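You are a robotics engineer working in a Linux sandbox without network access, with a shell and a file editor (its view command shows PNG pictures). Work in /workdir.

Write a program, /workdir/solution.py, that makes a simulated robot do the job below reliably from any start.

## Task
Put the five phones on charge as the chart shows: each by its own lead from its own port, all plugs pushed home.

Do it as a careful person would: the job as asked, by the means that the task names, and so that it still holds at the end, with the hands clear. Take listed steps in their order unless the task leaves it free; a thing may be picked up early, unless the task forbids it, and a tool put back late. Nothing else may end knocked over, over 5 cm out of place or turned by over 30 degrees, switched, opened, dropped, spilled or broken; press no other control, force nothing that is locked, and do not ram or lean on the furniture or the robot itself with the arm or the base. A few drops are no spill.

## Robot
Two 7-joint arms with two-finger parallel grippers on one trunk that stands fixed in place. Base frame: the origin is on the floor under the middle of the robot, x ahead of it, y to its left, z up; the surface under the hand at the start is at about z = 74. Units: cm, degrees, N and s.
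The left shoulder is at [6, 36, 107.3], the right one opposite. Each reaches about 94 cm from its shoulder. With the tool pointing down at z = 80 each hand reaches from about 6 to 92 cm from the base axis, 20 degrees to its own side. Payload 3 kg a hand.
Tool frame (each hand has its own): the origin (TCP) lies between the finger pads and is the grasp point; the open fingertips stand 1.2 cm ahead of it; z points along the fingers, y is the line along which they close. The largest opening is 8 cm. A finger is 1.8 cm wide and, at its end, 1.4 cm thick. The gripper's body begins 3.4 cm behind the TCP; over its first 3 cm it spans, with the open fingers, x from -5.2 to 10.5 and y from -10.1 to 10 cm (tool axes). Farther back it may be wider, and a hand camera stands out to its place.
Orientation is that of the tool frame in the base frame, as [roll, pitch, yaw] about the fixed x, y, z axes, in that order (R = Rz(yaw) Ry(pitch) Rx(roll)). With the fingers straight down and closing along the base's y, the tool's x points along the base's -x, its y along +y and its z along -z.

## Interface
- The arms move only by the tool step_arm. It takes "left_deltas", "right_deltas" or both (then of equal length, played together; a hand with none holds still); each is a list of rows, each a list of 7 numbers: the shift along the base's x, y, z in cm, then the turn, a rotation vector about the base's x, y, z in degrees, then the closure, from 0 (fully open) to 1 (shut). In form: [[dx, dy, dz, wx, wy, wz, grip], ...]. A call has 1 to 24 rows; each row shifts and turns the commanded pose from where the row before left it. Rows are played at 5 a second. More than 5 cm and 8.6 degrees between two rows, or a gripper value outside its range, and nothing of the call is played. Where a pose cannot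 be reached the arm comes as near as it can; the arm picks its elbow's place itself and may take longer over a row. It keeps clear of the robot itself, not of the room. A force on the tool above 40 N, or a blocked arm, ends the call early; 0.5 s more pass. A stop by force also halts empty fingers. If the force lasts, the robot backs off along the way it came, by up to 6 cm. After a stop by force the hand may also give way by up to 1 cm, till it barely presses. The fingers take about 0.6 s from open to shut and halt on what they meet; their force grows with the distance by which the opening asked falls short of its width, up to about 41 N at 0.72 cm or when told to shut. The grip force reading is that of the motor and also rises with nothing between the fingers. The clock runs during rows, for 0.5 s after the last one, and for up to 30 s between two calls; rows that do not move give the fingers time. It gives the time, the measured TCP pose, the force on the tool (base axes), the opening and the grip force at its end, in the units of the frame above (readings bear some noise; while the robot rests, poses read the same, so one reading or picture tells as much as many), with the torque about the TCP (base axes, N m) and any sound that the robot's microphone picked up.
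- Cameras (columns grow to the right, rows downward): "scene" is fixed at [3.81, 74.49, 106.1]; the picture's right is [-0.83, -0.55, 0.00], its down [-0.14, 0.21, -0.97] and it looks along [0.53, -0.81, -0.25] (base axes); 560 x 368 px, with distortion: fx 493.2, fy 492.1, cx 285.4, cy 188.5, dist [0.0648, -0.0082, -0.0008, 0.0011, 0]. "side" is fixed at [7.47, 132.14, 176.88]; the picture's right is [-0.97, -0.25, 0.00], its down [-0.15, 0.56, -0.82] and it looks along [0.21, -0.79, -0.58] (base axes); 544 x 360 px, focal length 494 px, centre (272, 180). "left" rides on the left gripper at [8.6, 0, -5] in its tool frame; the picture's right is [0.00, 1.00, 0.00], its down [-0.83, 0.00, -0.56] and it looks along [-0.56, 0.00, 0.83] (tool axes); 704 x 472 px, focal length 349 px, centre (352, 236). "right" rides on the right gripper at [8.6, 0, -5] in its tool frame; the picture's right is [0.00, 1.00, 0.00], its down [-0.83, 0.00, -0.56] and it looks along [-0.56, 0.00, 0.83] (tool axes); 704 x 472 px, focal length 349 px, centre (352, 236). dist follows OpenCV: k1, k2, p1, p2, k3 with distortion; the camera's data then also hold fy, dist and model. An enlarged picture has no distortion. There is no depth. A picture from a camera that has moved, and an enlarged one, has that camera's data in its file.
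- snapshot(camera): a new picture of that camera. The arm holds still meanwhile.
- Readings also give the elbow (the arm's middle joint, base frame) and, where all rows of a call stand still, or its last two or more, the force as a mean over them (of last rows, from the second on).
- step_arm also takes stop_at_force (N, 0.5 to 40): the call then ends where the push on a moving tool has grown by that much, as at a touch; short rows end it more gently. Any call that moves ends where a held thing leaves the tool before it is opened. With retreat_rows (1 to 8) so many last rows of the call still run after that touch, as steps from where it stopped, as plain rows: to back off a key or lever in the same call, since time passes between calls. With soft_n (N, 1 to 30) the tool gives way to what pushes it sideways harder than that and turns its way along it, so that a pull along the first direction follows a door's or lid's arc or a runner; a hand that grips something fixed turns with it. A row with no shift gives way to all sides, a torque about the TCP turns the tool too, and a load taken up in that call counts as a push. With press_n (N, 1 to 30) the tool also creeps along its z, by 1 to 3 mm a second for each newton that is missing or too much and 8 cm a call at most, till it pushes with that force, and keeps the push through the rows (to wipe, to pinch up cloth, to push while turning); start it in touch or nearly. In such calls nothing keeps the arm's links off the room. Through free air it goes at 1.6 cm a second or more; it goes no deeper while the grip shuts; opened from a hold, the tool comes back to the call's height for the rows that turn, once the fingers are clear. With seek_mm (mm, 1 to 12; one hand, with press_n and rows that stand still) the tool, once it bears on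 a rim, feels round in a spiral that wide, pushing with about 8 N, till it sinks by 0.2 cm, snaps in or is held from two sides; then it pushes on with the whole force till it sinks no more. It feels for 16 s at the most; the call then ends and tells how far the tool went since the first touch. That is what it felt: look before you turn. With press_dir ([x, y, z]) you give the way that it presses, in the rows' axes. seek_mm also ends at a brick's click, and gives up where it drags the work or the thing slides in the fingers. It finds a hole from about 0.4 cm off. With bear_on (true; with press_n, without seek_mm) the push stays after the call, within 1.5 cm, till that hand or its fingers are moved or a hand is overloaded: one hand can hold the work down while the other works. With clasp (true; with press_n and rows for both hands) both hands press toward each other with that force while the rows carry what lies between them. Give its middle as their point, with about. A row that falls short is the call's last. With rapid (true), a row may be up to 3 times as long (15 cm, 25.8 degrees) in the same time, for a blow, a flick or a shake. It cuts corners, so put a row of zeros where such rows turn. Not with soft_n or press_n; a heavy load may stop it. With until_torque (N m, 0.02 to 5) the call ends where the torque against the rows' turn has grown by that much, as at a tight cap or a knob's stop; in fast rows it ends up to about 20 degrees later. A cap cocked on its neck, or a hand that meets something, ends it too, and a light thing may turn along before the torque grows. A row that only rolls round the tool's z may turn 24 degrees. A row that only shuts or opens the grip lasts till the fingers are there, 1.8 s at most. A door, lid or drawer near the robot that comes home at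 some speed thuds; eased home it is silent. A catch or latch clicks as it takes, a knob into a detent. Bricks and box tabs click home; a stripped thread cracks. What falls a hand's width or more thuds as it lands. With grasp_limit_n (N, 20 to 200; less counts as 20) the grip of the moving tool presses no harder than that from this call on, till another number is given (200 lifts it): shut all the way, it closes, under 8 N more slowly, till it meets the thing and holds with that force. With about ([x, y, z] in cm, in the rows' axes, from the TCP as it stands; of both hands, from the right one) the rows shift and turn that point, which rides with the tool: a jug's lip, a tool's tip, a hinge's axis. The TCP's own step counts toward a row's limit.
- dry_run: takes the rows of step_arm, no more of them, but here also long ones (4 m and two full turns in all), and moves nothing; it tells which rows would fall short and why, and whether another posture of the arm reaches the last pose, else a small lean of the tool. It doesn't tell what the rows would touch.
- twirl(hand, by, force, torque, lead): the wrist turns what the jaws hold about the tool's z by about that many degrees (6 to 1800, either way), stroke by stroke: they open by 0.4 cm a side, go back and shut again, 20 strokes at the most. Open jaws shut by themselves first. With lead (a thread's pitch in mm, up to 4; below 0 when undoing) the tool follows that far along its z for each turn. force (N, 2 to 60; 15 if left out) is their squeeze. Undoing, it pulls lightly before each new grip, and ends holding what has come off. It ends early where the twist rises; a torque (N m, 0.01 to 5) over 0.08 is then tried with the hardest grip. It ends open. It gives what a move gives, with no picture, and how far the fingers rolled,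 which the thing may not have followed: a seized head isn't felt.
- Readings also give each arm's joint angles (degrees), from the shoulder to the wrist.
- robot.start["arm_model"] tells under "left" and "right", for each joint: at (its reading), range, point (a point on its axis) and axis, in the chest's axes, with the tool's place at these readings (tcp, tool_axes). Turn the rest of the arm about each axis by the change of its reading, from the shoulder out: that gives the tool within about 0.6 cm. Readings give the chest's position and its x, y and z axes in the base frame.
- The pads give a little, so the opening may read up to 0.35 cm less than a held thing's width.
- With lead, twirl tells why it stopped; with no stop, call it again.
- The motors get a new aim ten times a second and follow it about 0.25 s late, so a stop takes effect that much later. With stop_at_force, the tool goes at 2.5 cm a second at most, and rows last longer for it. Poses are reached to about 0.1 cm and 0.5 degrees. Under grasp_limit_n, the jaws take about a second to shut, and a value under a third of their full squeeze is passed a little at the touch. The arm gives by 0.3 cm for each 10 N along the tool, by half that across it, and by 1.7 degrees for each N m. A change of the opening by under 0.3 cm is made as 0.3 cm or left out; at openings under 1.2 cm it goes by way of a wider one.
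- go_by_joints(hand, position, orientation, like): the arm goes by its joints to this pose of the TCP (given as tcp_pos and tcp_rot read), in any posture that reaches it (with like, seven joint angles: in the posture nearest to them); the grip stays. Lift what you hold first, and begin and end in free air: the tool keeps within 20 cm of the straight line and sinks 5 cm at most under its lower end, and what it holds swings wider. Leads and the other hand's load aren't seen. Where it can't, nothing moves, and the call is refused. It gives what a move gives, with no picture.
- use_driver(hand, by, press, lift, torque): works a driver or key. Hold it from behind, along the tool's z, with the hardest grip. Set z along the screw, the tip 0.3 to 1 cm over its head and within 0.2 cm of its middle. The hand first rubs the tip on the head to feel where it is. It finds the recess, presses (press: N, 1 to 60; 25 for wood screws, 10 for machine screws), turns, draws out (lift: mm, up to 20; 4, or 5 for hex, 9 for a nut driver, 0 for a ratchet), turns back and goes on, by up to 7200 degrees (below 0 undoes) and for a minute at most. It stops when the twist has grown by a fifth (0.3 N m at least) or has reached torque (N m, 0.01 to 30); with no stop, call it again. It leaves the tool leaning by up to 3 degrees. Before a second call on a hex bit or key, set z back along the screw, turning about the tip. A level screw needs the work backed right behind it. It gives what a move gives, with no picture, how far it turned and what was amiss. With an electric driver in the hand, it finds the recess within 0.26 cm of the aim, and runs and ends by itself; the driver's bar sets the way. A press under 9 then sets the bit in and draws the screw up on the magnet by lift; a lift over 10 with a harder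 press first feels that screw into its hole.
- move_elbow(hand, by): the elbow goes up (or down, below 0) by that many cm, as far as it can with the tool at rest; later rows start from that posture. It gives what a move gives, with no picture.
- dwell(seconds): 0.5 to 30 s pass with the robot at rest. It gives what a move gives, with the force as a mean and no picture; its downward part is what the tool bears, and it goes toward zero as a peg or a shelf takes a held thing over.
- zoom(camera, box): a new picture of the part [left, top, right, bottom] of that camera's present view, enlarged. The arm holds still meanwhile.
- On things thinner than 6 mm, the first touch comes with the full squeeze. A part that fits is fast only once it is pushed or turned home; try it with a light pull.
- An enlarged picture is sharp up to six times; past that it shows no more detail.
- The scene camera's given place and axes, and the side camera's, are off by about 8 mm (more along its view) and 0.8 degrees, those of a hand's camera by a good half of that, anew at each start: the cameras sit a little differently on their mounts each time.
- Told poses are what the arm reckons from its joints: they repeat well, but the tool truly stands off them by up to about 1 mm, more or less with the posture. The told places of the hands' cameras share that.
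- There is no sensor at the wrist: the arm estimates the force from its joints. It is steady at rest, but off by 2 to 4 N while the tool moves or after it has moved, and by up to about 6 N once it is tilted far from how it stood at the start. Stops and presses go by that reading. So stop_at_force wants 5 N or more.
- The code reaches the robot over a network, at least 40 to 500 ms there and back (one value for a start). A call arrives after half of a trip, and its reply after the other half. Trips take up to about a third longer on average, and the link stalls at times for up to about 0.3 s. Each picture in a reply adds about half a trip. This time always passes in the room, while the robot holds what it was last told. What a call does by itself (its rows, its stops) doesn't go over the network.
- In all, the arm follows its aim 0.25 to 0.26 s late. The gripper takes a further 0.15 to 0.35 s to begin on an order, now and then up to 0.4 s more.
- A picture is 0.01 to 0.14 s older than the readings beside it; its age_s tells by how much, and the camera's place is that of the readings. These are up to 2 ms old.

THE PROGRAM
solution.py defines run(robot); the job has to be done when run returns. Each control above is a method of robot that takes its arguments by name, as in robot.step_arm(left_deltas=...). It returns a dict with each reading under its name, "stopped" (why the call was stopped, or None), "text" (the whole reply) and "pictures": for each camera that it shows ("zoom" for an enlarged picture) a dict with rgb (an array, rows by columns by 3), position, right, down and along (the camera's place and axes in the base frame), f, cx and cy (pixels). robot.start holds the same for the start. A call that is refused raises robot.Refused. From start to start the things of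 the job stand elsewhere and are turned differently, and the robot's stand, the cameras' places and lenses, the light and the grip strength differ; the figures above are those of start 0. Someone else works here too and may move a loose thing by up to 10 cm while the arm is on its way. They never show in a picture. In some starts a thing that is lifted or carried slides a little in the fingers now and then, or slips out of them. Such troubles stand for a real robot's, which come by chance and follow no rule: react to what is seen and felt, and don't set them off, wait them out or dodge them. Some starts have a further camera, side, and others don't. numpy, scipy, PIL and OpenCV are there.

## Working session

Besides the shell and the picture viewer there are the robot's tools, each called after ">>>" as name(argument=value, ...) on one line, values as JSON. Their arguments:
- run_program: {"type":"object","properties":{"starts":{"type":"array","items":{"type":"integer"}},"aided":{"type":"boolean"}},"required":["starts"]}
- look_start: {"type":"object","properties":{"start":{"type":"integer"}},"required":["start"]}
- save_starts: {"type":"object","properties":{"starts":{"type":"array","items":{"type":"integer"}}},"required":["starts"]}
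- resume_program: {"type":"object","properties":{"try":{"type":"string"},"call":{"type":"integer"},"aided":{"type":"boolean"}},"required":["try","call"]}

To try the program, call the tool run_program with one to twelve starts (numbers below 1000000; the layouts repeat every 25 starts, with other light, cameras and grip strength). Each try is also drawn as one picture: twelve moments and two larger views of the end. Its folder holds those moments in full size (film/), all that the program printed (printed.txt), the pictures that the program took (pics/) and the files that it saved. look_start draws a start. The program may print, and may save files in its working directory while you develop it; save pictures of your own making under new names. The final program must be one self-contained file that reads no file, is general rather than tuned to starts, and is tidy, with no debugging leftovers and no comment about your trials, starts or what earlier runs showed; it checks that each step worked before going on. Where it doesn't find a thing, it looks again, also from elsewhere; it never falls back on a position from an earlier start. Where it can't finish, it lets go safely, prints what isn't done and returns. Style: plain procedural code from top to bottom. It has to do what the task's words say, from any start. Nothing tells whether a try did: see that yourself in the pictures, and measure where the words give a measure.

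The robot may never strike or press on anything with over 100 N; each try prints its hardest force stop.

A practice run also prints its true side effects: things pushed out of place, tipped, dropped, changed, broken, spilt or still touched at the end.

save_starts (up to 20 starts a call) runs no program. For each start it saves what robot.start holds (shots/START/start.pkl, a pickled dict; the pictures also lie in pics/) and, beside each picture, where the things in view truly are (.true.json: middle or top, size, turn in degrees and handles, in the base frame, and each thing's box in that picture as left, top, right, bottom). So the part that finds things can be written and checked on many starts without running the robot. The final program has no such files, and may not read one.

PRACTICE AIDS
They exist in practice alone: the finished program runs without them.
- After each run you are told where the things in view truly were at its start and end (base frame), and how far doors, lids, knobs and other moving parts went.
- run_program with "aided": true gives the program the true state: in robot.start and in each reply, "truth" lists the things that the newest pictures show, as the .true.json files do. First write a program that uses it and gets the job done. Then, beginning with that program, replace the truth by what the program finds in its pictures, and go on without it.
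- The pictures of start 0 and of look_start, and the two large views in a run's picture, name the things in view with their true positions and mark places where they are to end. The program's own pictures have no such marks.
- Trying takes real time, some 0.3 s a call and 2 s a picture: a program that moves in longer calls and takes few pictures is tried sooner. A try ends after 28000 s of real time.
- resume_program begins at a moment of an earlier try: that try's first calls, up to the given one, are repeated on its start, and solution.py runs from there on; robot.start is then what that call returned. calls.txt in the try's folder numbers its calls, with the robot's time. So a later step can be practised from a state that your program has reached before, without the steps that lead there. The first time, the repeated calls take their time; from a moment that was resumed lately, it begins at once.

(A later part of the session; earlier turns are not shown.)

```bash
cd /workdir; cat src/c_fixed.py src/d_leads.py src/d_plug_in_hand.py; cat sumry.py ov.py t2.py exp5.py
```

```text
# ---------------------------------------------------------------- cameras, phones, charger and chart

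def pad_corner(pic, inward):
    """Slopes of the rays to a finger pad's innermost point and to the edge at its tip, or None."""
    light = cv2.GaussianBlur(pic["rgb"].astype(np.float32).max(2), (0, 0), 1.5)
    dark, bright = np.percentile(light, [8, 70])
    pad = cv2.morphologyEx((light < dark + 0.4 * (bright - dark)).astype(np.uint8), cv2.MORPH_OPEN,
                           np.ones((15, 15), np.uint8))
    count, labels, stats, _ = cv2.connectedComponentsWithStats(pad)
    if count < 2:
        return None
    pad = labels == 1 + np.argmax(stats[1:, cv2.CC_STAT_AREA])
    top = np.argmax(pad.any(1))
    columns = np.nonzero(pad[top:top + int(0.13 * pic["f"])].any(0))[0]
    inner = columns.max() if inward > 0 else columns.min()
    span = (inner - inward * np.linspace(0.05, 0.09, 20) * pic["f"]).astype(int)
    if top < 3 or not 3 < inner < pad.shape[1] - 4 or span.min() < 0 or span.max() >= pad.shape[1]:
        return None
    edge = np.median(np.argmax(pad[:, span], axis=0))
    return (inner - pic["cx"]) / pic["f"], (edge - pic["cy"]) / pic["f"]


def mount_error(first, second):
    """Where a hand camera truly sits (right, down, along, roll), from pictures of its two open pads."""
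    a, b = pad_corner(first, 1), pad_corner(second, -1)
    if a is None or b is None:
        return None
    depth = FULL_OPENING / (b[0] - a[0])
    along = PAD_DEPTH - depth
    error = np.array([-depth * (a[0] + b[0]) / 2, PAD_EDGE_DROP - (PAD_EDGE_DEPTH - along) * (a[1] + b[1]) / 2,
                      along, (a[1] - b[1]) / (b[0] - a[0] + 0.14)])
    error[0] += error[3] * 3.9
    return error if np.abs(error[:3]).max() < 1.3 and abs(error[3]) < 0.03 else None


def case_template(step):
    """Weights that answer to the near end of a phone's case seen from above; anchored at its socket."""
    x, y = np.meshgrid(np.arange(-1.0, 6.0, step), np.arange(-4.4, 4.41, step), indexing="ij")
    ahead, aside = 1.0 - x, np.abs(y) - 2.5
    outside = np.hypot(np.maximum(ahead, 0), np.maximum(aside, 0)) + np.minimum(np.maximum(ahead, aside), 0) - 1.0
    parts = []
    for part in (x < 0.9, (x > 1.5) & (y > 0), (x > 1.5) & (y < 0)):
        ring = part & (outside < 0.0) & (outside > -0.4)
        flank = part & (((outside > 0.25) & (outside < 0.7)) | ((outside < -0.65) & (outside > -1.1)))
        parts.append((ring / ring.sum() - flank / flank.sum()).astype(np.float32))
    return parts, (int(round(4.4 / step)), int(round(1.0 / step)))


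def find_phones(pics):
    """Rough socket place of each phone that the pictures from above show, by its case's colour."""
    step = 0.1
    xs, ys = np.arange(35.0, 92.0, step), np.arange(-70.0, 70.0, step)
    parts, anchor = case_template(step)
    found = {}
    for pic in pics:
        tone = tones(sample(pic["rgb"], project(pic, grid_points(xs, ys, PHONE_TOP - 0.1))), pic["table"])
        for name, wanted in PHONE_TONES.items():
            if name == "grey":
                neutral = ramp(np.hypot(tone[..., 1] - wanted[1], tone[..., 2] - wanted[2]), 0.2, 0.08)
                share = np.nan_to_num(neutral * ramp(tone[..., 0], -0.8, -0.25))
            else:
                share = ramp(hue_share(tone, wanted, 16.0), 0.35, 0.8)
            answers = np.array([cv2.filter2D(share.astype(np.float32), -1, part, anchor=anchor) for part in parts])
            score = (answers.min(0) + answers.mean(0)) / 2
            i, j = np.unravel_index(score.argmax(), score.shape)
            if score[i, j] > max(0.25, found.get(name, (0.0,))[0]):
                found[name] = (float(score[i, j]), np.array([xs[i], ys[j], SOCKET_Z]))
    return {name: place for name, (_, place) in found.items()}


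def find_ports(pic, front, middle):
    """Rough places of the charger's five ports, from left to right, in a picture of its face; or None."""
    step = 0.05
    xs, ys = front + np.arange(-5.0, 5.0, step), middle + np.arange(-14.0, 14.0, step)
    light = np.log(pic["rgb"].astype(np.float32).mean(2) + 4)
    level = {rise: np.nan_to_num(sample(light, project(pic, grid_points(xs, ys, SOCKET_Z + rise))))
             for rise in (-0.9, -0.5, -0.15, 0.15, 0.5)}
    inside = cv2.dilate(cv2.blur(np.maximum(level[-0.15], level[0.15]), (5, 1)), np.ones((1, 15), np.uint8))
    beside = cv2.blur((level[-0.15] + level[0.15]) / 2, (5, 1))
    around = [cv2.blur(level[rise], (21, 1)) for rise in (-0.9, -0.5, 0.5)]
    darker = np.min(around + [np.roll(beside, 19, 1), np.roll(beside, -19, 1)], axis=0) - inside
    darker = np.clip(darker, -0.1, 0.3)
    best = (0.05, None)
    for yaw in np.arange(-12.0, 12.1, 1.0):
        offsets = np.outer(PORT_PITCH * np.arange(2, -3, -1), heading(yaw + 90))
        score = np.mean([np.roll(darker, -np.round(o[:2] / step).astype(int), (0, 1)) for o in offsets], axis=0)
        score = cv2.GaussianBlur(score, (0, 0), 1.5)
        i, j = np.unravel_index(score.argmax(), score.shape)
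        if score[i, j] > best[0]:
            best = (score[i, j], np.array([xs[i], ys[j], SOCKET_Z]) + offsets)
    return best[1]


def sight_socket(pic, place, kind, search):
    """Point of a socket's face, close to place, at which the picture shows its hole, and how clear that is."""
    step = 0.01
    size = PLUGS[kind]
    half = np.array(size["hole"]) / 2
    across, upward = (np.arange(-reach, reach, step) for reach in half + size["rim"] + search + 0.05)
    points = place + across[:, None] * heading(90) + upward[:, None, None] * UP
    face = cv2.GaussianBlur(np.log(sample(pic["rgb"], project(pic, points)) + 12), (0, 0), 1.2)
    edges = []
    for axis, window in ((1, (1, int(1.5 * half[1] / step))), (0, (int(1.5 * half[0] / step), 1))):
        slope = cv2.blur(np.nan_to_num(np.gradient(face, axis=axis)), window)
        edges.append(np.sqrt(np.linalg.norm(slope, axis=2) + 1e-4))
    sides = []
    for axis, edge, reach in ((1, edges[0], half[0]), (0, edges[1], half[1])):
        for sign in (-1, 1):
            sides.append(sum(np.roll(edge, sign * int(round(r / step)), axis) for r in (reach, reach + size["rim"])))
    score = np.mean(sides, axis=0) + 0.5 * np.min(sides, axis=0)
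    inner = np.ix_(np.abs(upward) <= search, np.abs(across) <= search)
    score = cv2.GaussianBlur(score, (0, 0), 1.0)[inner]
    i, j = np.unravel_index(score.argmax(), score.shape)
    return points[inner][i, j], float(score[i, j] / np.median(score))


def at_height(pic, point, z):
    """The point of the camera's ray through point that lies at height z."""
    ray = point - pic["position"]
    return pic["position"] + ray * (z - pic["position"][2]) / ray[2]


def port_boxes(tone):
    """The chart's five dark port labels, top row first, as (middle, half of the long side) in pixels."""
    light = cv2.GaussianBlur(tone[..., 0], (0, 0), 0.8)
    paper = cv2.morphologyEx(light, cv2.MORPH_CLOSE, np.ones((45, 45), np.uint8))
    dark = (light < paper - 0.6) & (np.hypot(tone[..., 1], tone[..., 2]) < 0.45)
    boxes = []
    for outline in cv2.findContours(dark.astype(np.uint8), cv2.RETR_LIST, cv2.CHAIN_APPROX_SIMPLE)[0]:
        middle, (a, b), angle = cv2.minAreaRect(outline)
        if a < b:
            a, b, angle = b, a, angle + 90
        axis = heading(angle)[:2] * np.sign(heading(angle)[0])
        if 40 < a < 160 and 1.8 < a / max(b, 1) < 3.6 and axis[0] > 0.9 and cv2.contourArea(outline) > 0.8 * a * b:
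            boxes.append((np.array(middle), axis * a / 2))
    for middle, half in boxes:
        column = [box for box in boxes if abs(box[0][0] - middle[0]) < 1.2 * half[0]
                  and abs(box[0][1] - middle[1]) < 3.2 * half[0]]
        column.sort(key=lambda box: -box[0][1])
        if len(column) == 4:
            last, half = 2 * column[3][0] - column[2][0], column[3][1]
            even = np.ptp(np.diff([box[0][1] for box in column])) < 0.3 * half[0]
            if even and np.mean(sample(dark, last + np.outer(np.linspace(-0.9, 0.9, 40), half)) > 0.5) > 0.4:
                column.append((last, half))
        if len(column) == 5:
            return column
    return None


def read_chart(pic):
    """(lead, phone) for ports 1 to 5, from the colours drawn in each row of the chart; or None."""
    tone = tones(pic["rgb"], pic["table"])
    boxes = port_boxes(tone)
    if boxes is None:
        return None
    columns = []
    for palette, plain, start, end in ((LEAD_TONES, "white", 1.1, 4.0), (PHONE_TONES, "grey", 4.5, 6.5)):
        names = list(palette)
        shares = np.zeros((5, 5))
        for row, (middle, half) in enumerate(boxes):
            along, across = np.meshgrid(np.linspace(start, end, 90), np.linspace(-0.4, 0.4, 25))
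            band = sample(tone, middle - along[..., None] * half + across[..., None] * [-half[1], half[0]])
            shares[row] = [0.0 if name == plain else np.mean(hue_share(band, palette[name]) > 0.55) for name in names]
        rows, chosen = linear_sum_assignment(-shares)
        if np.sort(shares[rows, chosen])[1] < 0.04:
            return None
        columns.append([names[k] for k in chosen])
    return list(zip(*columns))



# ---------------------------------------------------------------- leads on the table

def fixture_boxes(job):
    """The phones, their racks and the charger, as (lowest corner, highest corner)."""
    boxes = []
    for x, y, _ in job.phones.values():
        boxes.append(([x, y - 3.5, SOCKET_Z - 0.7], [x + 15, y + 3.5, PHONE_TOP]))
        boxes.append(([x + 1.4, y - 4.6, TABLE], [x + 15, y + 4.6, PHONE_TOP]))
    low, high = job.ports.min(0), job.ports.max(0)
    boxes.append(([low[0], low[1] - 2.6, TABLE], [high[0] + 12, high[1] + 2.6, CHARGER_TOP]))
    boxes.append(([low[0] + 1, low[1] - 6, TABLE], [high[0] + 12, high[1] + 6, TABLE + 0.6]))
    return np.array(boxes)


def seated_box(job, end, tail):
    """The room that a plug takes up in its socket, with so many cm behind its body."""
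    size = PLUGS[end[1]]
    half = np.array([0.0, size["width"], size["height"]]) / 2
    return np.array([job.sockets[end] - half - [BODY + tail, 0, 0], job.sockets[end] + half])


def hidden_by(pic, boxes):
    """Mask of the pixels that show the hand's own fingers or one of the boxes."""
    hidden = np.zeros(pic["rgb"].shape[:2], np.uint8)
    hidden[max(int(pic["cy"] + 0.27 * pic["f"]), 0):] = 1
    for low, high in boxes:
        corners = np.array(np.meshgrid(*zip(low - 0.25, high + 0.25))).reshape(3, -1).T
        corners = np.clip(project(pic, corners), -1e4, 1e4).astype(np.int32)
        cv2.fillConvexPoly(hidden, cv2.convexHull(corners), 1)
    return hidden


def lead_shares(tone):
    shares = {lead: hue_share(tone, wanted) for lead, wanted in LEAD_TONES.items() if lead != "white"}
    tint = np.hypot(tone[..., 1] - LEAD_TONES["white"][1], tone[..., 2] - LEAD_TONES["white"][2])
    shares["white"] = np.nan_to_num(ramp(tone[..., 0], 0.04, 0.24) * ramp(tint, 0.24, 0.16))
    return shares


def table_edge(pic, front):
    """x of the table's near edge, from a picture taken above it."""
    xs = front + np.arange(-36.0, -15.0, 0.1)
    strip = sample(pic["rgb"], project(pic, grid_points(xs, pic["position"][1] + np.arange(-16.0, 16.0, 0.2), TABLE)))
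    tone = median_filter(np.median(np.nan_to_num(tones(strip, pic["table"])), axis=1), (31, 1)) * [0.4, 1, 1]
    jump = np.linalg.norm(tone[6:] - tone[:-6], axis=1)
    steps = np.nonzero(jump > max(0.1, 0.4 * jump.max()))[0]
    return float(xs[steps.max()] + 0.1 if len(steps) else xs[0])


def top_view(job, pics, low, high, step, height=0.6):
    """Map of a part of the table: for each lead, how much of its colour each cell shows."""
    xs, ys = np.arange(low[0], high[0], step), np.arange(low[1], high[1], step)
    points = grid_points(xs, ys, TABLE + height)
    boxes = list(fixture_boxes(job)) + [seated_box(job, end, 0.3) for end in job.seated]
    tone = np.full(points.shape, np.nan, np.float32)
    nearest = np.full(points.shape[:2], np.inf)
    for pic in pics:
        pixels = project(pic, points)
        seen = (sample(hidden_by(pic, boxes), pixels) < 0.01) & (points[..., 0] > job.edge + 0.3)
        if seen.sum() < 100:
            continue
        rgb = sample(cv2.GaussianBlur(pic["rgb"].astype(np.float32), (0, 0), pic["f"] / 700), pixels)
        closest = distance_transform_edt(~seen, return_distances=False, return_indices=True)
        coarse = cv2.resize(rgb[tuple(closest)], None, fx=step / 0.3, fy=step / 0.3, interpolation=cv2.INTER_AREA)
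        table = cv2.medianBlur(np.pad(coarse, ((11, 11), (11, 11), (0, 0)), "reflect").astype(np.uint8), 23)
        table = cv2.resize(cv2.blur(table.astype(np.float32), (3, 3))[11:-11, 11:-11], seen.shape[::-1])
        aside = np.where(seen, np.abs(points[..., 1] - pic["position"][1]), np.inf)
        tone[aside < nearest] = tones(rgb, table + 0.5)[aside < nearest]
        nearest = np.minimum(nearest, aside)
    return SimpleNamespace(points=points, step=step, shares=lead_shares(tone), seen=np.isfinite(nearest))


def read_map(view, layer, points):
    cells = (np.asarray(points)[..., :2] - view.points[0, 0, :2]) / view.step
    return np.nan_to_num(sample(layer, cells[..., ::-1]))


def laid_out(place, yaw, along, across):
    """Grid of points about place, with rows along the heading yaw and columns across it."""
    return place + np.asarray(along)[:, None, None] * heading(yaw) + np.asarray(across)[:, None] * heading(yaw + 90)


def plug_template(width, step):
    """Weights for a plug seen from above: its body and tail count for it, a cable past its nose against."""
    fine = step / 4
    along, across = np.meshgrid(np.arange(-3.2, 3.2, fine) + fine / 2, np.arange(-1.0, 1.0, fine) + fine / 2,
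                                indexing="ij")
    half = np.select([along > 2.2, along > BODY / 2, along > -BODY / 2, along > -2.1], [0.22, 0, width / 2, 0.28], 0.15)
    weights = ((np.abs(across) < half) * np.where(along > 2.2, -1, 1)).astype(np.float32)
    return cv2.resize(weights, None, fx=0.25, fy=0.25, interpolation=cv2.INTER_AREA) * step ** 2


def fit_plug(view, lead, near):
    """The plug outline that best matches the lead's colour about a point."""
    own = view.shares[lead]
    covered = np.max([share for name, share in view.shares.items() if name != lead], axis=0)
    value = np.where(view.seen, 2 * own - 1 + 0.8 * (1 - own) * ramp(covered, 0.4, 0.8), 0.0)
    along, across = np.arange(-4.4, 4.4, view.step), np.arange(-1.8, 1.8, view.step)
    best = SimpleNamespace(score=-np.inf, yaw=0.0)
    for turns, widths in ((np.arange(0, 360, 10), (0.85, 1.3, 1.6)), (np.arange(-8, 9), np.arange(0.8, 1.81, 0.1))):
        templates = [plug_template(width, view.step) for width in widths]
        for yaw in best.yaw + turns:
            points = laid_out(near, yaw, along, across)
            patch = read_map(view, value, points)
            for width, template in zip(widths, templates):
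                _, score, _, (j, i) = cv2.minMaxLoc(cv2.matchTemplate(patch, template, cv2.TM_CCORR))
                if score > best.score:
                    place = (points[i, j] + points[i + template.shape[0] - 1, j + template.shape[1] - 1]) / 2
                    best = SimpleNamespace(lead=lead, score=score, place=place, yaw=wrap(yaw), width=width)
    return best


def find_plugs(view):
    """The loose plugs in a map, the clearest first."""
    plugs = []
    for lead, share in view.shares.items():
        thick = cv2.GaussianBlur(share.astype(np.float32), (0, 0), 0.45 / view.step)
        own = []
        for _ in range(5):
            peak = view.points[np.unravel_index(thick.argmax(), thick.shape)]
            if thick.max() < 0.48:
                break
            plug = fit_plug(view, lead, peak)
            thick[np.linalg.norm(view.points - peak, axis=2) < 2.0] = 0
            if plug.score > PLUG_SCORE and all(np.linalg.norm(plug.place - other.place) > 2.0 for other in own):
                own.append(plug)
        plugs += own
    return sorted(plugs, key=lambda plug: -plug.score)


# ---------------------------------------------------------------- a plug in the fingers

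def ring(x, width, height, corner, count):
    """Points evenly round a rounded rectangle across a plug's axis, and the outline's direction at each."""
    angle = np.radians(np.arange(0.5, 361.0))
    outline = np.stack([np.sign(wave) * (side / 2 - corner) + corner * wave
                        for wave, side in ((np.cos(angle), width), (np.sin(angle), height))])
    length = np.r_[0, np.cumsum(np.linalg.norm(np.diff(outline), axis=0))]
    marks = np.linspace(0, length[-1], count, endpoint=False)
    points, further = (np.stack([np.full(count, x)] + [np.interp(marks + on, length, part) for part in outline], 1)
                       for on in (0, 0.01))
    return points, (further - points) / 0.01


def plug_edges(kind, roll):
    """The edges of a plug that show from behind and above, as (weight, points, directions) about its middle."""
    width, height, rear = PLUGS[kind]["width"], PLUGS[kind]["height"], -BODY / 2
    parts = ((1.5, ring(rear + BEVEL, width, height, CORNER, 48), (-0.3, 2)),
             (1.0, ring(rear + BEVEL, width, height, CORNER, 48), (-2, -0.3)),
             (1.0, ring(rear, width - 2 * BEVEL, height - 2 * BEVEL, CORNER - BEVEL, 48), (-2, 0.1)),
             (1.5, ring(-rear - BEVEL, width, height, CORNER, 48), (-2, -0.5)),
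             (0.7, ring(rear - SLEEVE, 2 * SLEEVE_RADIUS, 2 * SLEEVE_RADIUS, SLEEVE_RADIUS, 20), (-2, 0.1)))
    edges = []
    for weight, outline, (least, most) in parts:
        points, directions = (turned(roll=roll).apply(part) for part in outline)
        shown = (least < directions[:, 1]) & (directions[:, 1] < most)
        shown &= (directions[:, 1] < 0.1) | (np.abs(points[:, 1]) > 0.4)
        edges.append((weight, points[shown], directions[shown]))
    return edges


def edge_strength(pic, tensor, points, directions, middles):
    """How strong the picture's edges are along the given ones, for each of the plug's supposed middles."""
    along = project(pic, middles.mean(0) + points + 0.01 * directions) - project(pic, middles.mean(0) + points)
    u, v = (along / np.linalg.norm(along, axis=1)[:, None]).T
    seen = np.nan_to_num(sample(tensor, project(pic, middles[:, None] + points)))
    return np.maximum(seen[..., 0] * v * v - 2 * seen[..., 1] * u * v + seen[..., 2] * u * u, 0) ** 0.25


def fit_held_plug(first, pic, kind):
    """Pose of a held plug relative to the hand, from the edges that two of its pictures have in common."""
    back, place = turned(*pic["pose"][3:]).inv(), pic["pose"][:3]
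    pic = dict(pic, position=back.apply(pic["position"] - place), **{axis: back.apply(pic[axis]) for axis in AXES})
    (down, right), (down_too, right_too) = (
        np.gradient(cv2.GaussianBlur(np.log(one["rgb"] + np.float32(12)), (0, 0), 1.0), axis=(0, 1))
        for one in (first, pic))
    sharp = np.stack([right * right_too, (right * down_too + down * right_too) / 2, down * down_too], -1).sum(2)
    across = np.maximum((cv2.blur(down, (41, 1)) * cv2.blur(down_too, (41, 1))).sum(2), 0) ** 0.25
    best = np.array([GRIP_BACK, 0, -0.9, 0, 0, 0])
    ray = (best[:3] - pic["position"]) / np.linalg.norm(best[:3] - pic["position"])
    axes = np.array([ray, np.cross(ray, heading(90)), heading(90)])
    stages = ((2.0, (0.3, 0.04, 0.07), (4, 22, 1), np.arange(-22, 23, 2), np.arange(-45, 46, 15)),
              (0.8, (0.1, 0.02, 0.03), (4, 5, 3), np.arange(-3, 4), (-5, 0, 5)),
              (0.3, (0.04, 0.01, 0.01), (4, 3, 3), np.arange(-1, 1.1, 0.5), (0,)))
    for blur, steps, counts, pitches, rolls in stages:
        tensor, most = cv2.GaussianBlur(sharp, (0, 0), blur), -np.inf
        shifts = np.meshgrid(*(step * np.arange(-count, count + 1) for step, count in zip(steps, counts)))
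        middles, pitches = best[:3] + np.reshape(shifts, (3, -1)).T @ axes, best[4] + pitches
        for roll in best[5] + np.array(rolls):
            edges = plug_edges(kind, roll)
            back_line = np.outer(np.arange(-0.8, 0.95, 0.05), heading(0)) + UP * PLUGS[kind]["height"] / 2
            for pitch in pitches:
                turn = turned(0, pitch)
                score = sum(weight * edge_strength(pic, tensor, turn.apply(points), turn.apply(ways), middles).mean(1)
                            for weight, points, ways in edges)
                score -= np.nan_to_num(sample(across, project(pic, middles[:, None] + turn.apply(back_line)))).max(1)
                if score.max() > most:
                    most, best = score.max(), pose_at(middles[score.argmax()], 0, pitch, roll)
    return best
import sys,glob,re
for D in sorted(sum((glob.glob(a) for a in sys.argv[1:]),[])):
    L=open(D+'/log.txt').read().split('\n'); out=[]; g=''
    for l in L:
        m=re.match(r'\[(\d+) (\d+)\]\s+(.*)',l)
        if not m: continue
        c,t,x=m.groups()
        if x.startswith('TURN'): w=re.findall(r"\w+",x); out.append(f" {w[1][0]}{w[2][0].upper()}{w[3][0]}@{c}:")
        elif x.startswith('DRAG'): out.append(f" D{x[5]}{x.split()[2][0].upper()}@{c}:")
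        elif x.startswith('hold'): out.append('none' if 'None' in x else 'hook' if 'hook' in x else 'pinch')
        elif x.startswith('PUSHBACK'): out.append(f' PB({x[9:]})')
        elif x.startswith('REFUSED'): out.append('R')
        elif x.startswith('lower') and out and out[-1] in('hook','pinch'): out[-1]=out[-1][0]+'k'*(out[-1]=='hook')+('_' if float(x.split()[-1])<0.36 else '~')
        elif x.startswith('SQUARE'): out.append('Q')
        elif x.startswith('push'): out.append(('+' if 'True' in x else '-') if ' 20 ' in x else ('#' if 'True' in x else '='))
        elif x.startswith('LAY'): out.append('L')
        elif x.startswith('FLATTEN'): out.append('F' if 'True' in x else 'f')
        elif x.startswith('AIM none'): out.append('A')
        elif x.startswith('held'): out.append('n' if 'None' in x else 'h'); g=x.split()[-1]
        elif x.startswith('STOPPED'): out.append('!')
        elif x.startswith('SHORT'): out.append('s')
        elif x.startswith('HEARD'): out.append('<'+x[6:]+'>')
        elif x.startswith('RAISED'): out.append('^')
        elif x.startswith('touch'): out.append('t')
        elif x.startswith('ELBOW'): out.append('e')
    ov=[l for l in L if 'overview' in l]
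    print(D[5:],'seated',ov[-1].split()[4] if ov else '-','t',t,'grip',g,''.join(out))
# ov.py RUN [call,call,...] [cols] : top views at overviews
import sys,pickle,glob,cv2,numpy as np,re
exec(open('src/a_head.py').read())
from mont import mont
def ortho(l,r,st,step=0.17):
    xs=st['front']+np.arange(5,-31,-step); ys=st['middle']+np.arange(50,-50,-step)
    P=grid_points(xs,ys,74.4)
    a=sample(l['rgb'],project(l,P)); b=sample(r['rgb'],project(r,P))
    im=np.where((P[...,1:2]>st['middle']),a,b)
    return np.nan_to_num(im).astype(np.uint8)[:,:,::-1].copy()
if __name__=='__main__':
    D=sys.argv[1]; ims=[]
    ns=[int(f[-7:-4]) for f in sorted(glob.glob(D+'/s???.pkl'))]
    if len(sys.argv)>2 and sys.argv[2]!='all': ns=[int(k) for k in sys.argv[2].split(',')]
    for n in ns:
        st=pickle.load(open(f'{D}/s{n:03d}.pkl','rb'))
        im=ortho(pickle.load(open(f'{D}/p{n-1:03d}_left.pkl','rb')),pickle.load(open(f'{D}/p{n:03d}_right.pkl','rb')),st)
        cv2.putText(im,str(n),(4,16),0,0.5,(0,0,255),1); ims.append(im)
    cv2.imwrite('view/a.png',mont(ims,int(sys.argv[3]) if len(sys.argv)>3 else 2,1))
# offline: what next_step would choose on saved overviews
import glob,pickle,numpy as np,sys,time
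exec(''.join(open(f).read() for f in sorted(glob.glob('src/*.py'))))
np.set_printoptions(precision=1,suppress=True)
D=sys.argv[1]
for n in map(int,sys.argv[2].split(',')):
    job=SimpleNamespace(**pickle.load(open(f'{D}/s{n:03d}.pkl','rb')))
    pics=[pickle.load(open(f'{D}/p{n-1:03d}_left.pkl','rb')),pickle.load(open(f'{D}/p{n:03d}_right.pkl','rb'))]
    view = top_view(job, pics, [job.edge, job.middle - 54], [job.front + 3, job.middle + 54], 0.1); view.plugs = find_plugs(view)
    plugs=loose_plugs(job,view); job.missed=[]; print(n,choose_end(job,view,plugs))
    for end,p in plugs.items():
        t=time.time()
        hs={h:plug_hold(job,view,p,h) for h in HANDS}; c=cable_hold(job,view,end[0],p.place)
        print('  ',end,'CLOSE'*bool(too_close(job,end,p)),p.place[:2],round(p.yaw),{h[0]:(x and x.forward) for h,x in hs.items()},c and (c.hand,c.way,c.pose[[0,1,3]]),c and clear_place(job,view,end,p.place,c.hand)[:2],round(time.time()-t,2))
def look(job,hand,tag):
    pic=picture(job,hand,held=True); h=fit_held_plug(pic,pic,'oval'); say(tag,'roll',h[5],'w',job.reading[hand+'_gripper_width'],job.reading[hand+'_gripper_force'],'z',round(hand_pose(job,hand)[2]-TABLE-TIP,2),job.reading[hand+'_force']); return h
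def work(job):
    hand='right'; end=('pink','oval')
    view=overview(job); plug=loose_plugs(job,view)[end]; hold=plug_hold(job,view,plug,hand)
    for short,shear,high in ((0.08,0,0.3),(0.08,0.3,0.3),(0.16,0.3,0.3),(0.02,0.3,0.35)):
        close=close_look(job,hand,hold.pose,hold.opening,0.6)
        plug=[p for p in close.plugs if p.lead=='pink'][0]; hold=plug_hold(job,close,plug,hand)
        job.closure[hand]=1-hold.opening/8
        lower(job,hand,hold.pose); set_opening(job,hand,0.0); h=look(job,hand,'GRIP')
        if job.reading[hand+'_gripper_width']<1.0:
            flatten(job,hand,close,'pink',hold); continue
        set_opening(job,hand,2.0); move(job,hand,raised(hold.pose,TABLE+TIP+high))
        set_opening(job,hand,1.33-short); look(job,hand,'LIGHT')
        p=hand_pose(job,hand); side=np.sign(h[5])*heading(p[3]+90)
        move(job,hand,raised(p+np.r_[shear*side,0,0,0],TABLE+TIP-0.3),pace=0.1,stop_at_force=20); look(job,hand,'PRESSED')
        set_opening(job,hand,0.0); move(job,hand,raised(hand_pose(job,hand),TABLE+TIP+1.0)); look(job,hand,'SHUT')
        move(job,hand,raised(hand_pose(job,hand),TABLE+TIP+0.2)); let_go(job,hand)
    overview(job)
```

View /workdir/start0/pics/000_side.png

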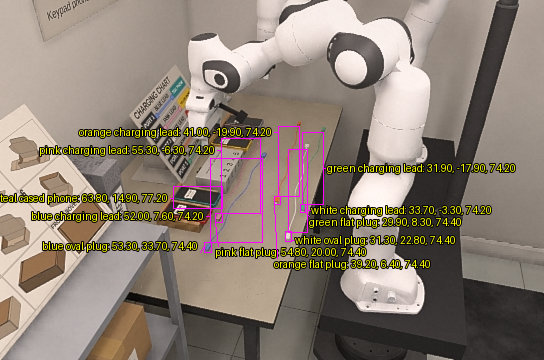

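```bash
cd /workdir; cat ov0.py; python3 sumry.py 'runs/024_*' | cut -c1-900; python3 ov0.py first 'runs/024_*'; cp view/a.png view/b.png; python3 ov0.py last 'runs/024_*'
```

```text
import sys,glob,pickle,cv2
from ov import *
ims=[]
for D in sorted(sum((glob.glob(a) for a in sys.argv[2:]),[])):
    ns=[int(f.split('/')[-1][1:-4]) for f in glob.glob(D+'/s[0-9]*.pkl')]
    if not ns: continue
    n=min(ns) if sys.argv[1]=='first' else max(ns)
    st=pickle.load(open(f'{D}/s{n:03d}.pkl','rb'))
    im=ortho(pickle.load(open(f'{D}/p{n-1:03d}_left.pkl','rb')),pickle.load(open(f'{D}/p{n:03d}_right.pkl','rb')),st)
    cv2.putText(im,D[5:]+f' {n}',(4,16),0,0.5,(0,0,255),1); ims.append(im)
cv2.imwrite('view/a.png',mont(ims,2,1))
024_start1515 seated 8 t 1082 grip 32.8  DbF@28:hook! bFl@41:hL DbF@59:hk_ DbF@72:p_ gFr@88:h+ oFl@112:h+ oOr@135:hL pFl@153:h+ bFr@177:h+ wFr@200:h+ wOl@223:h+ bOl@246:h+ pOr@270:h+ DgO@293:p~ DgO@311:p~ DgO@330:p~ DgO@348:p~ DgO@365:p_ DgO@381:p_ DgO@397:p~ DoO@415:p_ DoO@431:p_ DoO@449:p_ DoO@466:p~ DoO@484:p~ DoO@502:p_ DgO@519:p~ DoO@536:p~ DgO@554:p~ DoO@571:p_! DgO@587:p~ DoO@604:p_ DgO@620:p~ DoO@639:p~ DgO@657:p_ DoO@673:p~
024_start2024 seated 10 t 553 grip 24.8  DoF@28:hook! gFl@41:h+ oFl@65: DoF@78:p~ oFl@92:!F oFl@117:h+ pFl@141:h+ bFl@164:h+ wFr@187:h+ bOl@211:h+ wOr@235:RhL wOl@255:h+ pOr@279:h+ gOl@302:h+ oOr@326:h+
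024_start2217 seated 10 t 642 grip 38.9  DbF@28:hk_ bFr@41:hL gFl@59:h+ DoF@83:p_ oFl@99:h+ pFl@122:h+ bFr@146:h+ wFr@169:h+ bOl@193:h+ wOl@216:h+ pOr@240:hAL pOr@263:h+ gOl@287:hL DgO@306:p_ gOr@323:h+ oOl@347:hL oOr@366:h+
024_start2319 seated 10 t 500 grip 29.1  DoF@30:hk_ gFr@44:h+ oFr@68:h+ pFl@92:h+ bFr@115:h+ wFl@139:h-# bOl@164:h+ wOl@187:h-# pOr@212:h+ DgO@235:p_ gOr@253:h+ oOr@277:h+
024_start2403 seated 10 t 578 grip 25.2  DpF@28:hk_ pFl@41:hL oOr@59:hL gFr@77:h-=-# oFl@110:h+ pFl@133:h+ bFl@157: DbF@170:p_ bFl@187:h+ wFl@214:h+ bOl@238:h+ wOl@262:h+ DpO@286:p_ pOr@303:hh+ oOr@337:h+ gOr@360:h+
024_start2504 seated 10 t 472 grip 43.3  DoF@28:hk_ gFl@42:h+ oFl@66:h+ pFr@89:h+ bFr@113:h+ wFr@137:h+ bOl@160:h+ wOl@183:h+ pOr@207:h+ oOr@230:h+ gOr@254:h+
024_start2606 seated 10 t 400 grip 40.3  gFr@28:h+ oFl@52:h+ pFl@75:h-# bFr@99:h+ wFr@122:h+ bOl@145:h-# wOl@170:h+ pOr@194:h+ gOr@218:h+ oOr@242:h+
024_start2707 seated 10 t 601 grip 36.1  gFr@28:h+ oFl@52:h--# pFl@84:h+ bFr@107:h+ wFr@130: DwF@143:p~ wFr@157: DwF@170:p_ wFr@188:h+ bOl@212:h+ wOl@236:h+ pOr@260:h+ gOr@284:h+ oOr@308:h+
024_start2810 seated 10 t 1117 grip 42.9  pFl@28:hL DpO@46:hk_ oFl@59:hL oFl@77:hL oFl@95:hL oFl@113:hL oFl@131:hL! wFr@149:hL DpO@167:hk~ DpO@179:hk~ DpO@191:hk~ DpO@203:hk~ gFl@217:h+ oFl@241:h-# pFl@265:h+ DbF@288:p~ DbF@305:p~ DbF@322:p_ DbF@340:p~ DbF@358:p~ DbF@376:p~ DbF@394:p~ DwF@412:p_ DwF@430:p_ wFl@447:h+ bFr@471:h+ bOl@495:h+ DwO@519:p_! DwO@535:p_ wOl@553:h+ pOr@577:h+ gOr@600:h+ oOr@624:h+
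024_start2913 seated - t 34 grip  
024_start3018 seated 6 t 1986 grip 28.0  oFl@28:hL DbF@46:p_t DoO@63:hk_ gFl@77:h+ oFl@101:h-# pFl@126:h+ bFl@149:h+ oOr@173:QhL wFr@198:h+ bOl@222:h+ wOl@246:h+ pOr@269:h+ gOr@293:h+ DoO@317:p_<pop> oFr@334:Qh---AL<pop, pop> DoF@392:p~ DoF@406:p~ DpF@423:none DpF@427:none DpF@431:none DpF@435:none DwO@439:<pop>hk_ wOl@452:hL pOr@470: DpO@479:p_ DpO@496:p_ pOr@513: DoF@522:p_ oFr@539:h+ DpF@563:p_ pFr@580:F pFr@599:F pFr@620: DpF@632:p_! pFr@649:Qh-=-=AL pFl@698:QnF wOl@728:h<pop>+ DwF@752:p_ DwF@768:p_ DwF@784:p_ DwF@801:p_ DwF@818:p_ wFl@836: DwF@845:p_! wFl@861: DwF@870:pinch! wFl@887: DwF@900:p_ pOl@917: DpO@924:p_ DoO@941:p_ DoO@958:p_ DoO@975:p_ DoO@992:p_ pOr@1009:!F oOr@1028: pOr@1041:F DoO@1060:p_ DpO@1077:p_ oOr@1094:F pOr@1113:F oOr@1132:F pOr@1151:F oOr@1170:F
024_start3120 seated 9 t 830 grip 30.8  pFl@28:hL DpO@46:hk_ gFl@59:h+ oFl@83:h+ pFl@107:h+ bFr@131:h-# wFr@156:h+ bOl@179:F bOl@197:F bOl@215:F DbO@233:p_ bOl@250:F bOl@269:F DbO@288:p_ wOl@305:hh+ bOl@333:F bOl@352:F pOr@371:h+ gOr@394:h-# oOr@419:h+ DbO@443:p_ bOr@460:F bOl@482:F
```

View /workdir/view/b.png

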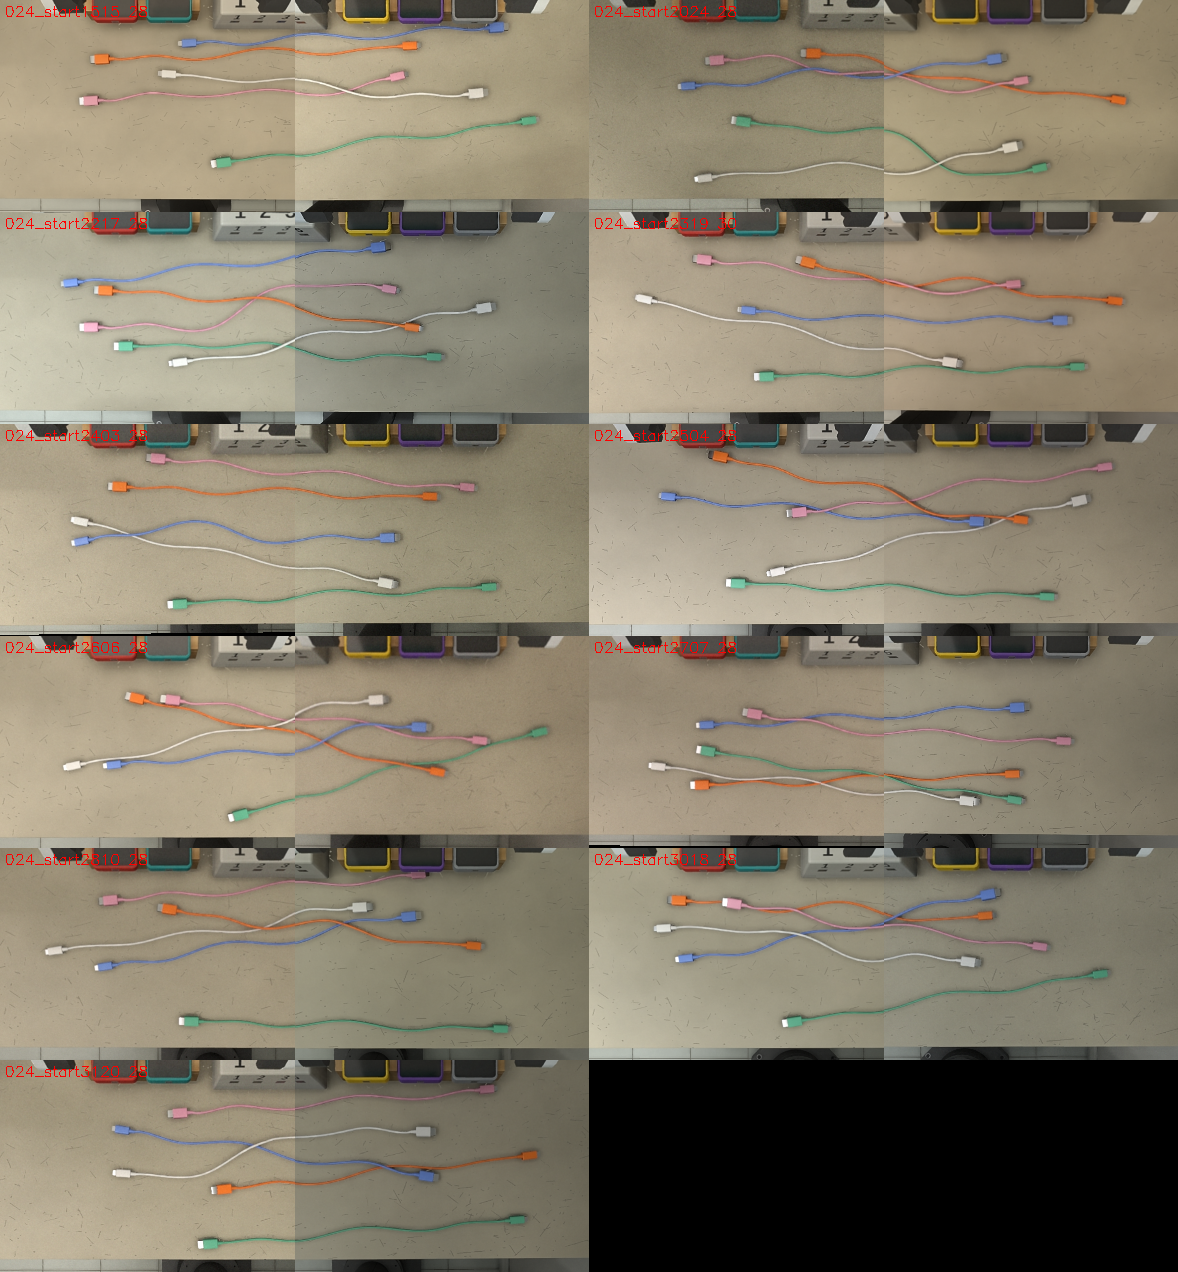

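View /workdir/view/a.png

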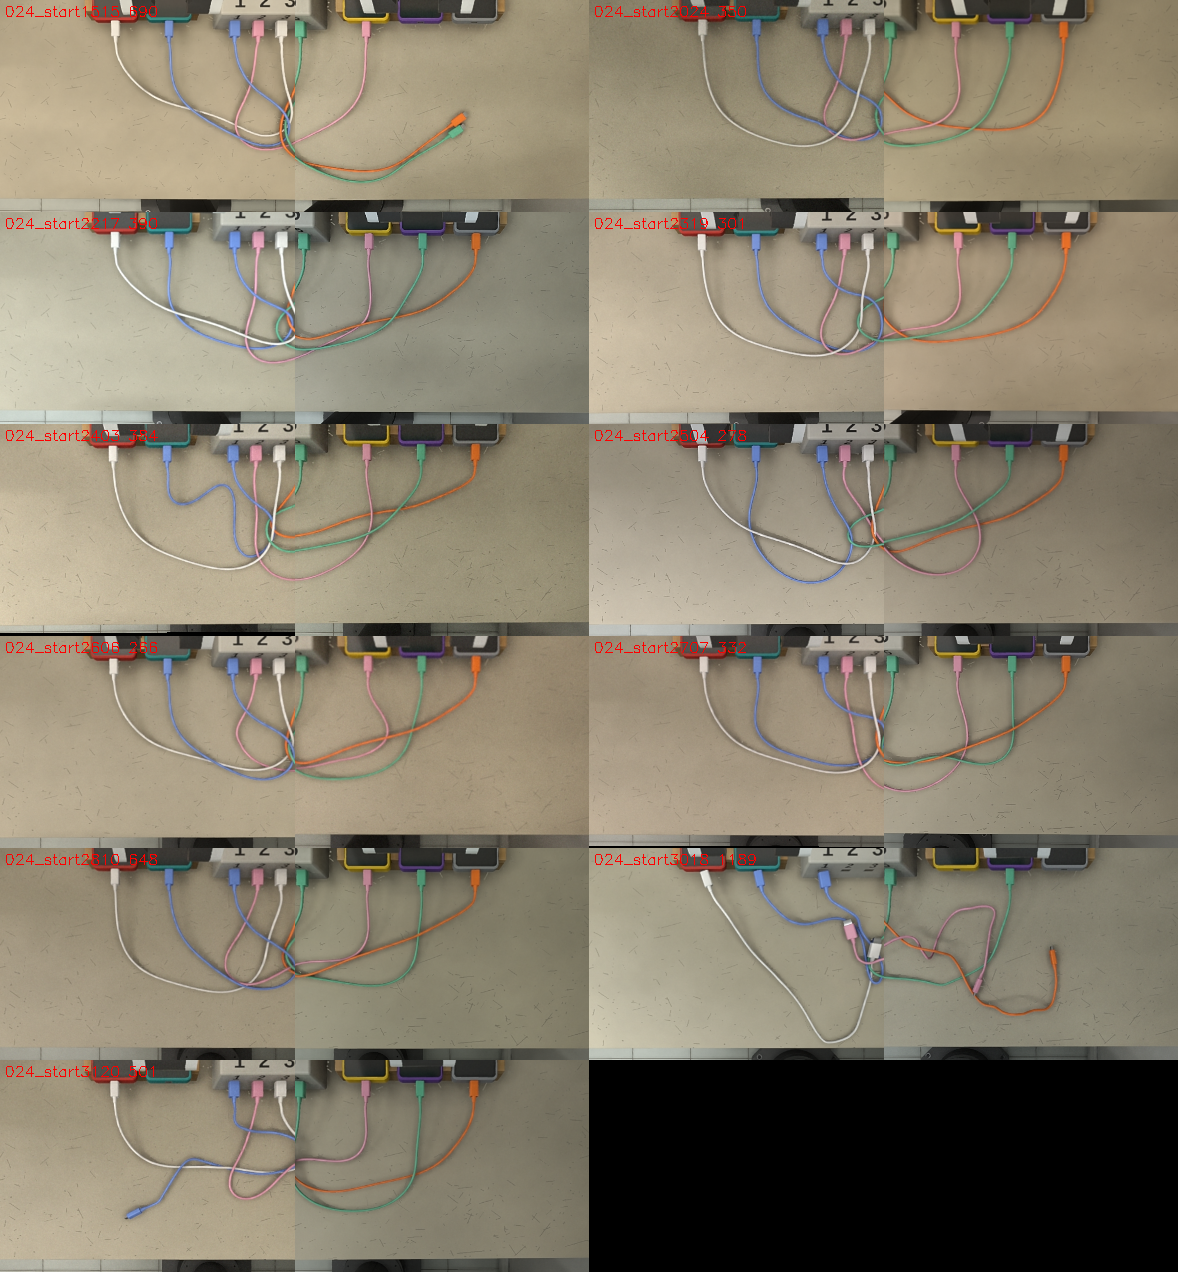

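```bash
cd /workdir; cp -r src src_v024; sed -n '/\[179 /,/\[233 /p' runs/024_start3120/log.txt; ls runs/024_start3120/p1[789]*; cat pk.py; python3 - <<'E'
import pickle
p=pickle.load(open('runs/024_start3120/p179_right.pkl','rb'))
for k,v in p['truth'].items():
    if 'blue' in k: print(k,v)
p=pickle.load(open('runs/024_start3120/p178_left.pkl','rb'))
for k,v in p['truth'].items():
    if 'plug' in k: print(k,v)
E
python3 ov.py runs/024_start3120 107,131,156,179,197,250 2
```

```text
[179 283] overview seated 5 p(-8,-25,-102,1.4) g(-22,-38,-90,1.4) o(-11,-38,-80,1.4) w(-16,36,115,1.2) b(-6,31,90,1.0)
[179 283] TURN ('blue', 'oval') left try 1 True
[186 297]    lower [-6.   30.53  1.3  89.    0.    0.  ] left 0.06
[187 299]    width 0.71
[190 302]    width 0.0
[193 312]    FLATTEN True
[197 317] overview seated 5 p(-8,-25,-102,1.4) g(-22,-38,-90,1.4) o(-11,-38,-80,1.4) w(-16,36,116,1.2) b(-6,31,90,1.0)
[197 317] TURN ('blue', 'oval') left try 2 True
[204 330]    lower [-6.6  30.78  1.3  90.    0.    0.  ] left -0.04
[205 332]    width 0.71
[208 335]    width 0.0
[211 345]    FLATTEN True
[215 350] overview seated 5 p(-8,-25,-102,1.4) g(-22,-38,-90,1.4) o(-11,-38,-80,1.2) w(-16,37,117,1.2) b(-8,31,90,1.0)
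[215 350] TURN ('blue', 'oval') left try 3 True
[222 363]    lower [-7.8  31.12  1.3  92.    0.    0.  ] left 0.04
[223 364]    width 0.71
[226 368]    width 0.0
[229 378]    FLATTEN True
[233 383] overview seated 5 p(-8,-25,-102,1.4) g(-22,-38,-90,1.4) o(-11,-38,-80,1.2) w(-16,37,119,1.2) b(-8,31,92,1.0)
runs/024_start3120/p170_right.pkl
runs/024_start3120/p178_left.pkl
runs/024_start3120/p179_right.pkl
runs/024_start3120/p183_left.pkl
runs/024_start3120/p196_left.pkl
runs/024_start3120/p197_right.pkl
import sys,pickle,cv2
from mont import mont
out,cols,sc=sys.argv[1],int(sys.argv[2]),float(sys.argv[3])
ims=[]
for f in sys.argv[4:]:
    im=pickle.load(open(f,'rb'))['rgb'][:,:,::-1].copy(); cv2.putText(im,f[-34:-4],(4,16),0,0.5,(0,0,255),1); ims.append(im)
cv2.imwrite(out,mont(ims,cols,sc))
blue charging lead {'name': 'blue charging lead', 'centre': [52.8, 9.2, 75.1], 'corners': [[48.6, -1.5, 74.9], [51.0, -2.0, 76.2], [55.5, 27.0, 74.7], [55.5, 27.0, 74.7]], 'top_z': 77.2}
blue flat plug {'name': 'blue flat plug', 'centre': [60.3, 9.8, 77.2], 'size': [1.6, 0.9, 4.2], 'yaw': -90.0, 'tilt': 90, 'foot_top_z': [76.7, 77.7]}
blue oval plug {'name': 'blue oval plug', 'centre': [55.6, 28.9, 74.7], 'size': [1.3, 0.8, 4.0], 'yaw': -2.0, 'tilt': 90, 'foot_top_z': [73.9, 75.4]}
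blue flat plug {'name': 'blue flat plug', 'centre': [60.3, 9.8, 77.2], 'size': [1.6, 0.9, 4.2], 'yaw': -90.0, 'tilt': 90, 'foot_top_z': [76.7, 77.7]}
blue oval plug {'name': 'blue oval plug', 'centre': [55.6, 28.9, 74.7], 'size': [1.3, 0.8, 4.0], 'yaw': -2.0, 'tilt': 90, 'foot_top_z': [73.9, 75.4]}
pink flat plug {'name': 'pink flat plug', 'centre': [60.3, 6.1, 77.2], 'size': [1.6, 0.9, 4.2], 'yaw': -90.0, 'tilt': 90, 'foot_top_z': [76.7, 77.7]}
pink oval plug {'name': 'pink oval plug', 'centre': [53.5, -26.9, 74.4], 'size': [1.3, 0.8, 4.0], 'yaw': 169.0, 'tilt': 90, 'foot_top_z': [74.0, 74.8]}
white flat plug {'name': 'white flat plug', 'centre': [60.3, 2.5, 77.2], 'size': [1.6, 0.9, 4.2], 'yaw': -90.0, 'tilt': 90, 'foot_top_z': [76.7, 77.7]}
white oval plug {'name': 'white oval plug', 'centre': [46.0, 34.0, 74.4], 'size': [1.3, 0.8, 4.0], 'yaw': 25.0, 'tilt': 90, 'foot_top_z': [74.0, 74.8]}
orange flat plug {'name': 'orange flat plug', 'centre': [60.3, -1.1, 77.2], 'size': [1.6, 0.9, 4.2], 'yaw': -90.0, 'tilt': 90, 'foot_top_z': [76.7, 77.7]}
orange oval plug {'name': 'orange oval plug', 'centre': [50.1, -39.9, 74.4], 'size': [1.3, 0.8, 4.0], 'yaw': -171.0, 'tilt': 90, 'foot_top_z': [74.0, 74.8]}
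green flat plug {'name': 'green flat plug', 'centre': [60.2, -4.7, 77.2], 'size': [1.6, 0.9, 4.2], 'yaw': -91.0, 'tilt': 89, 'foot_top_z': [76.7, 77.7]}
green oval plug {'name': 'green oval plug', 'centre': [39.4, -39.6, 74.4], 'size': [1.3, 0.8, 4.0], 'yaw': -179.0, 'tilt': 90, 'foot_top_z': [74.0, 74.8]}
```

View /workdir/view/a.png

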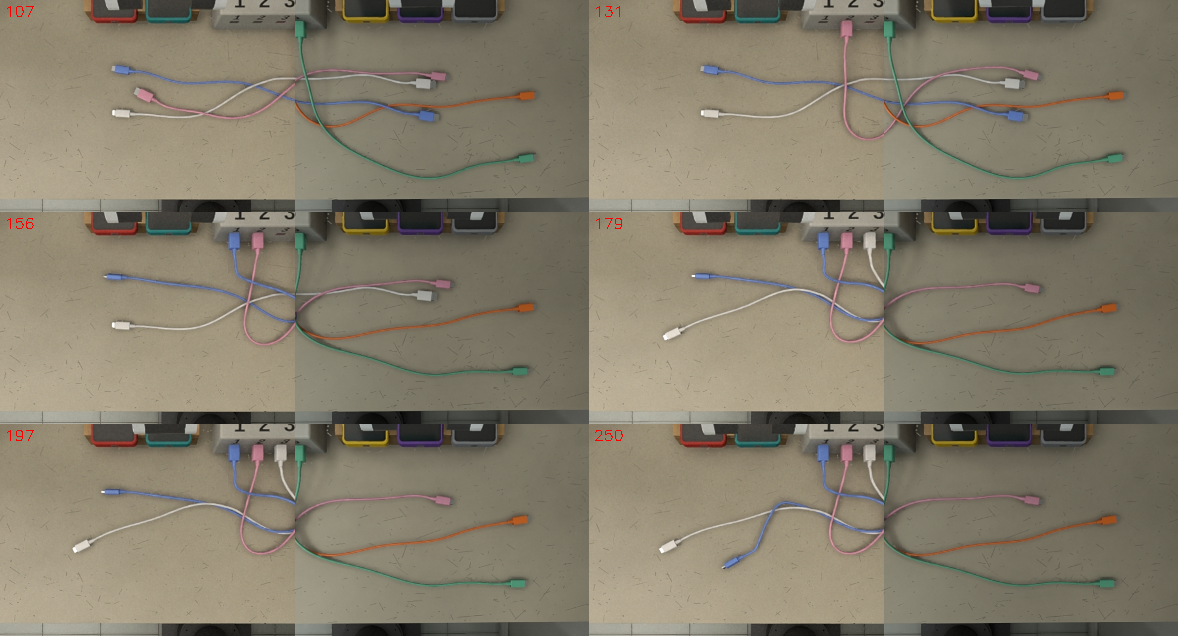

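```bash
cd /workdir; cat > exp6.py <<'E'
def look(job,hand,tag):
    pic=picture(job,hand,held=True); t=job.robot.last.get('blue oval plug',{})
    p=hand_pose(job,hand)
    say(tag,'w',job.reading[hand+'_gripper_width'],job.reading[hand+'_gripper_force'],'z',round(p[2]-TABLE-TIP,2),job.reading[hand+'_force'],'true',t.get('foot_top_z'),t and turned(p[3]).inv().apply(np.array(t['centre'])-p[:3])); return pic
def work(job):
    hand='left'; end=('blue','oval')
    view=overview(job); plug=loose_plugs(job,view)[end]; hold=plug_hold(job,view,plug,hand)
    for sign,opening,press in ((1,1.3,6),(-1,1.3,6),(1,1.4,4),(-1,1.4,4),(1,1.25,10),(-1,1.25,10)):
        close=close_look(job,hand,hold.pose,hold.opening,0.6)
        plug=[p for p in close.plugs if p.lead=='blue'][0]; hold=plug_hold(job,close,plug,hand)
        if hold is None: say('no hold'); break
        job.closure[hand]=1-hold.opening/8
        lower(job,hand,hold.pose); look(job,hand,'OPEN'); w=set_opening(job,hand,0.0); look(job,hand,'GRIP')
        side=sign*heading(hold.pose[3]+90)
        over=raised(hold.pose,TABLE+TIP+2.0)
        set_opening(job,hand,opening)
        move(job,hand,over,over-np.r_[1.2*side,0,0,0]); look(job,hand,'OVER')
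        shift(job,hand,-1.4*UP,0.15,stop_at_force=5); look(job,hand,'TOUCH')
        for k in range(4):
            shift(job,hand,0.7*side,0.1,press_n=press); look(job,hand,f'STROKE{k}')
            if hand_pose(job,hand)[2]<TABLE+TIP+0.3: break
        w=set_opening(job,hand,0.0); pic=look(job,hand,'SHUT')
        if w>1.0: say('fit',fit_held_plug(pic,pic,'oval'))
        let_go(job,hand)
    overview(job)
E
python3 build.py resume runs/024_start3120 179 exp6.py
```

```text
1451 lines
```

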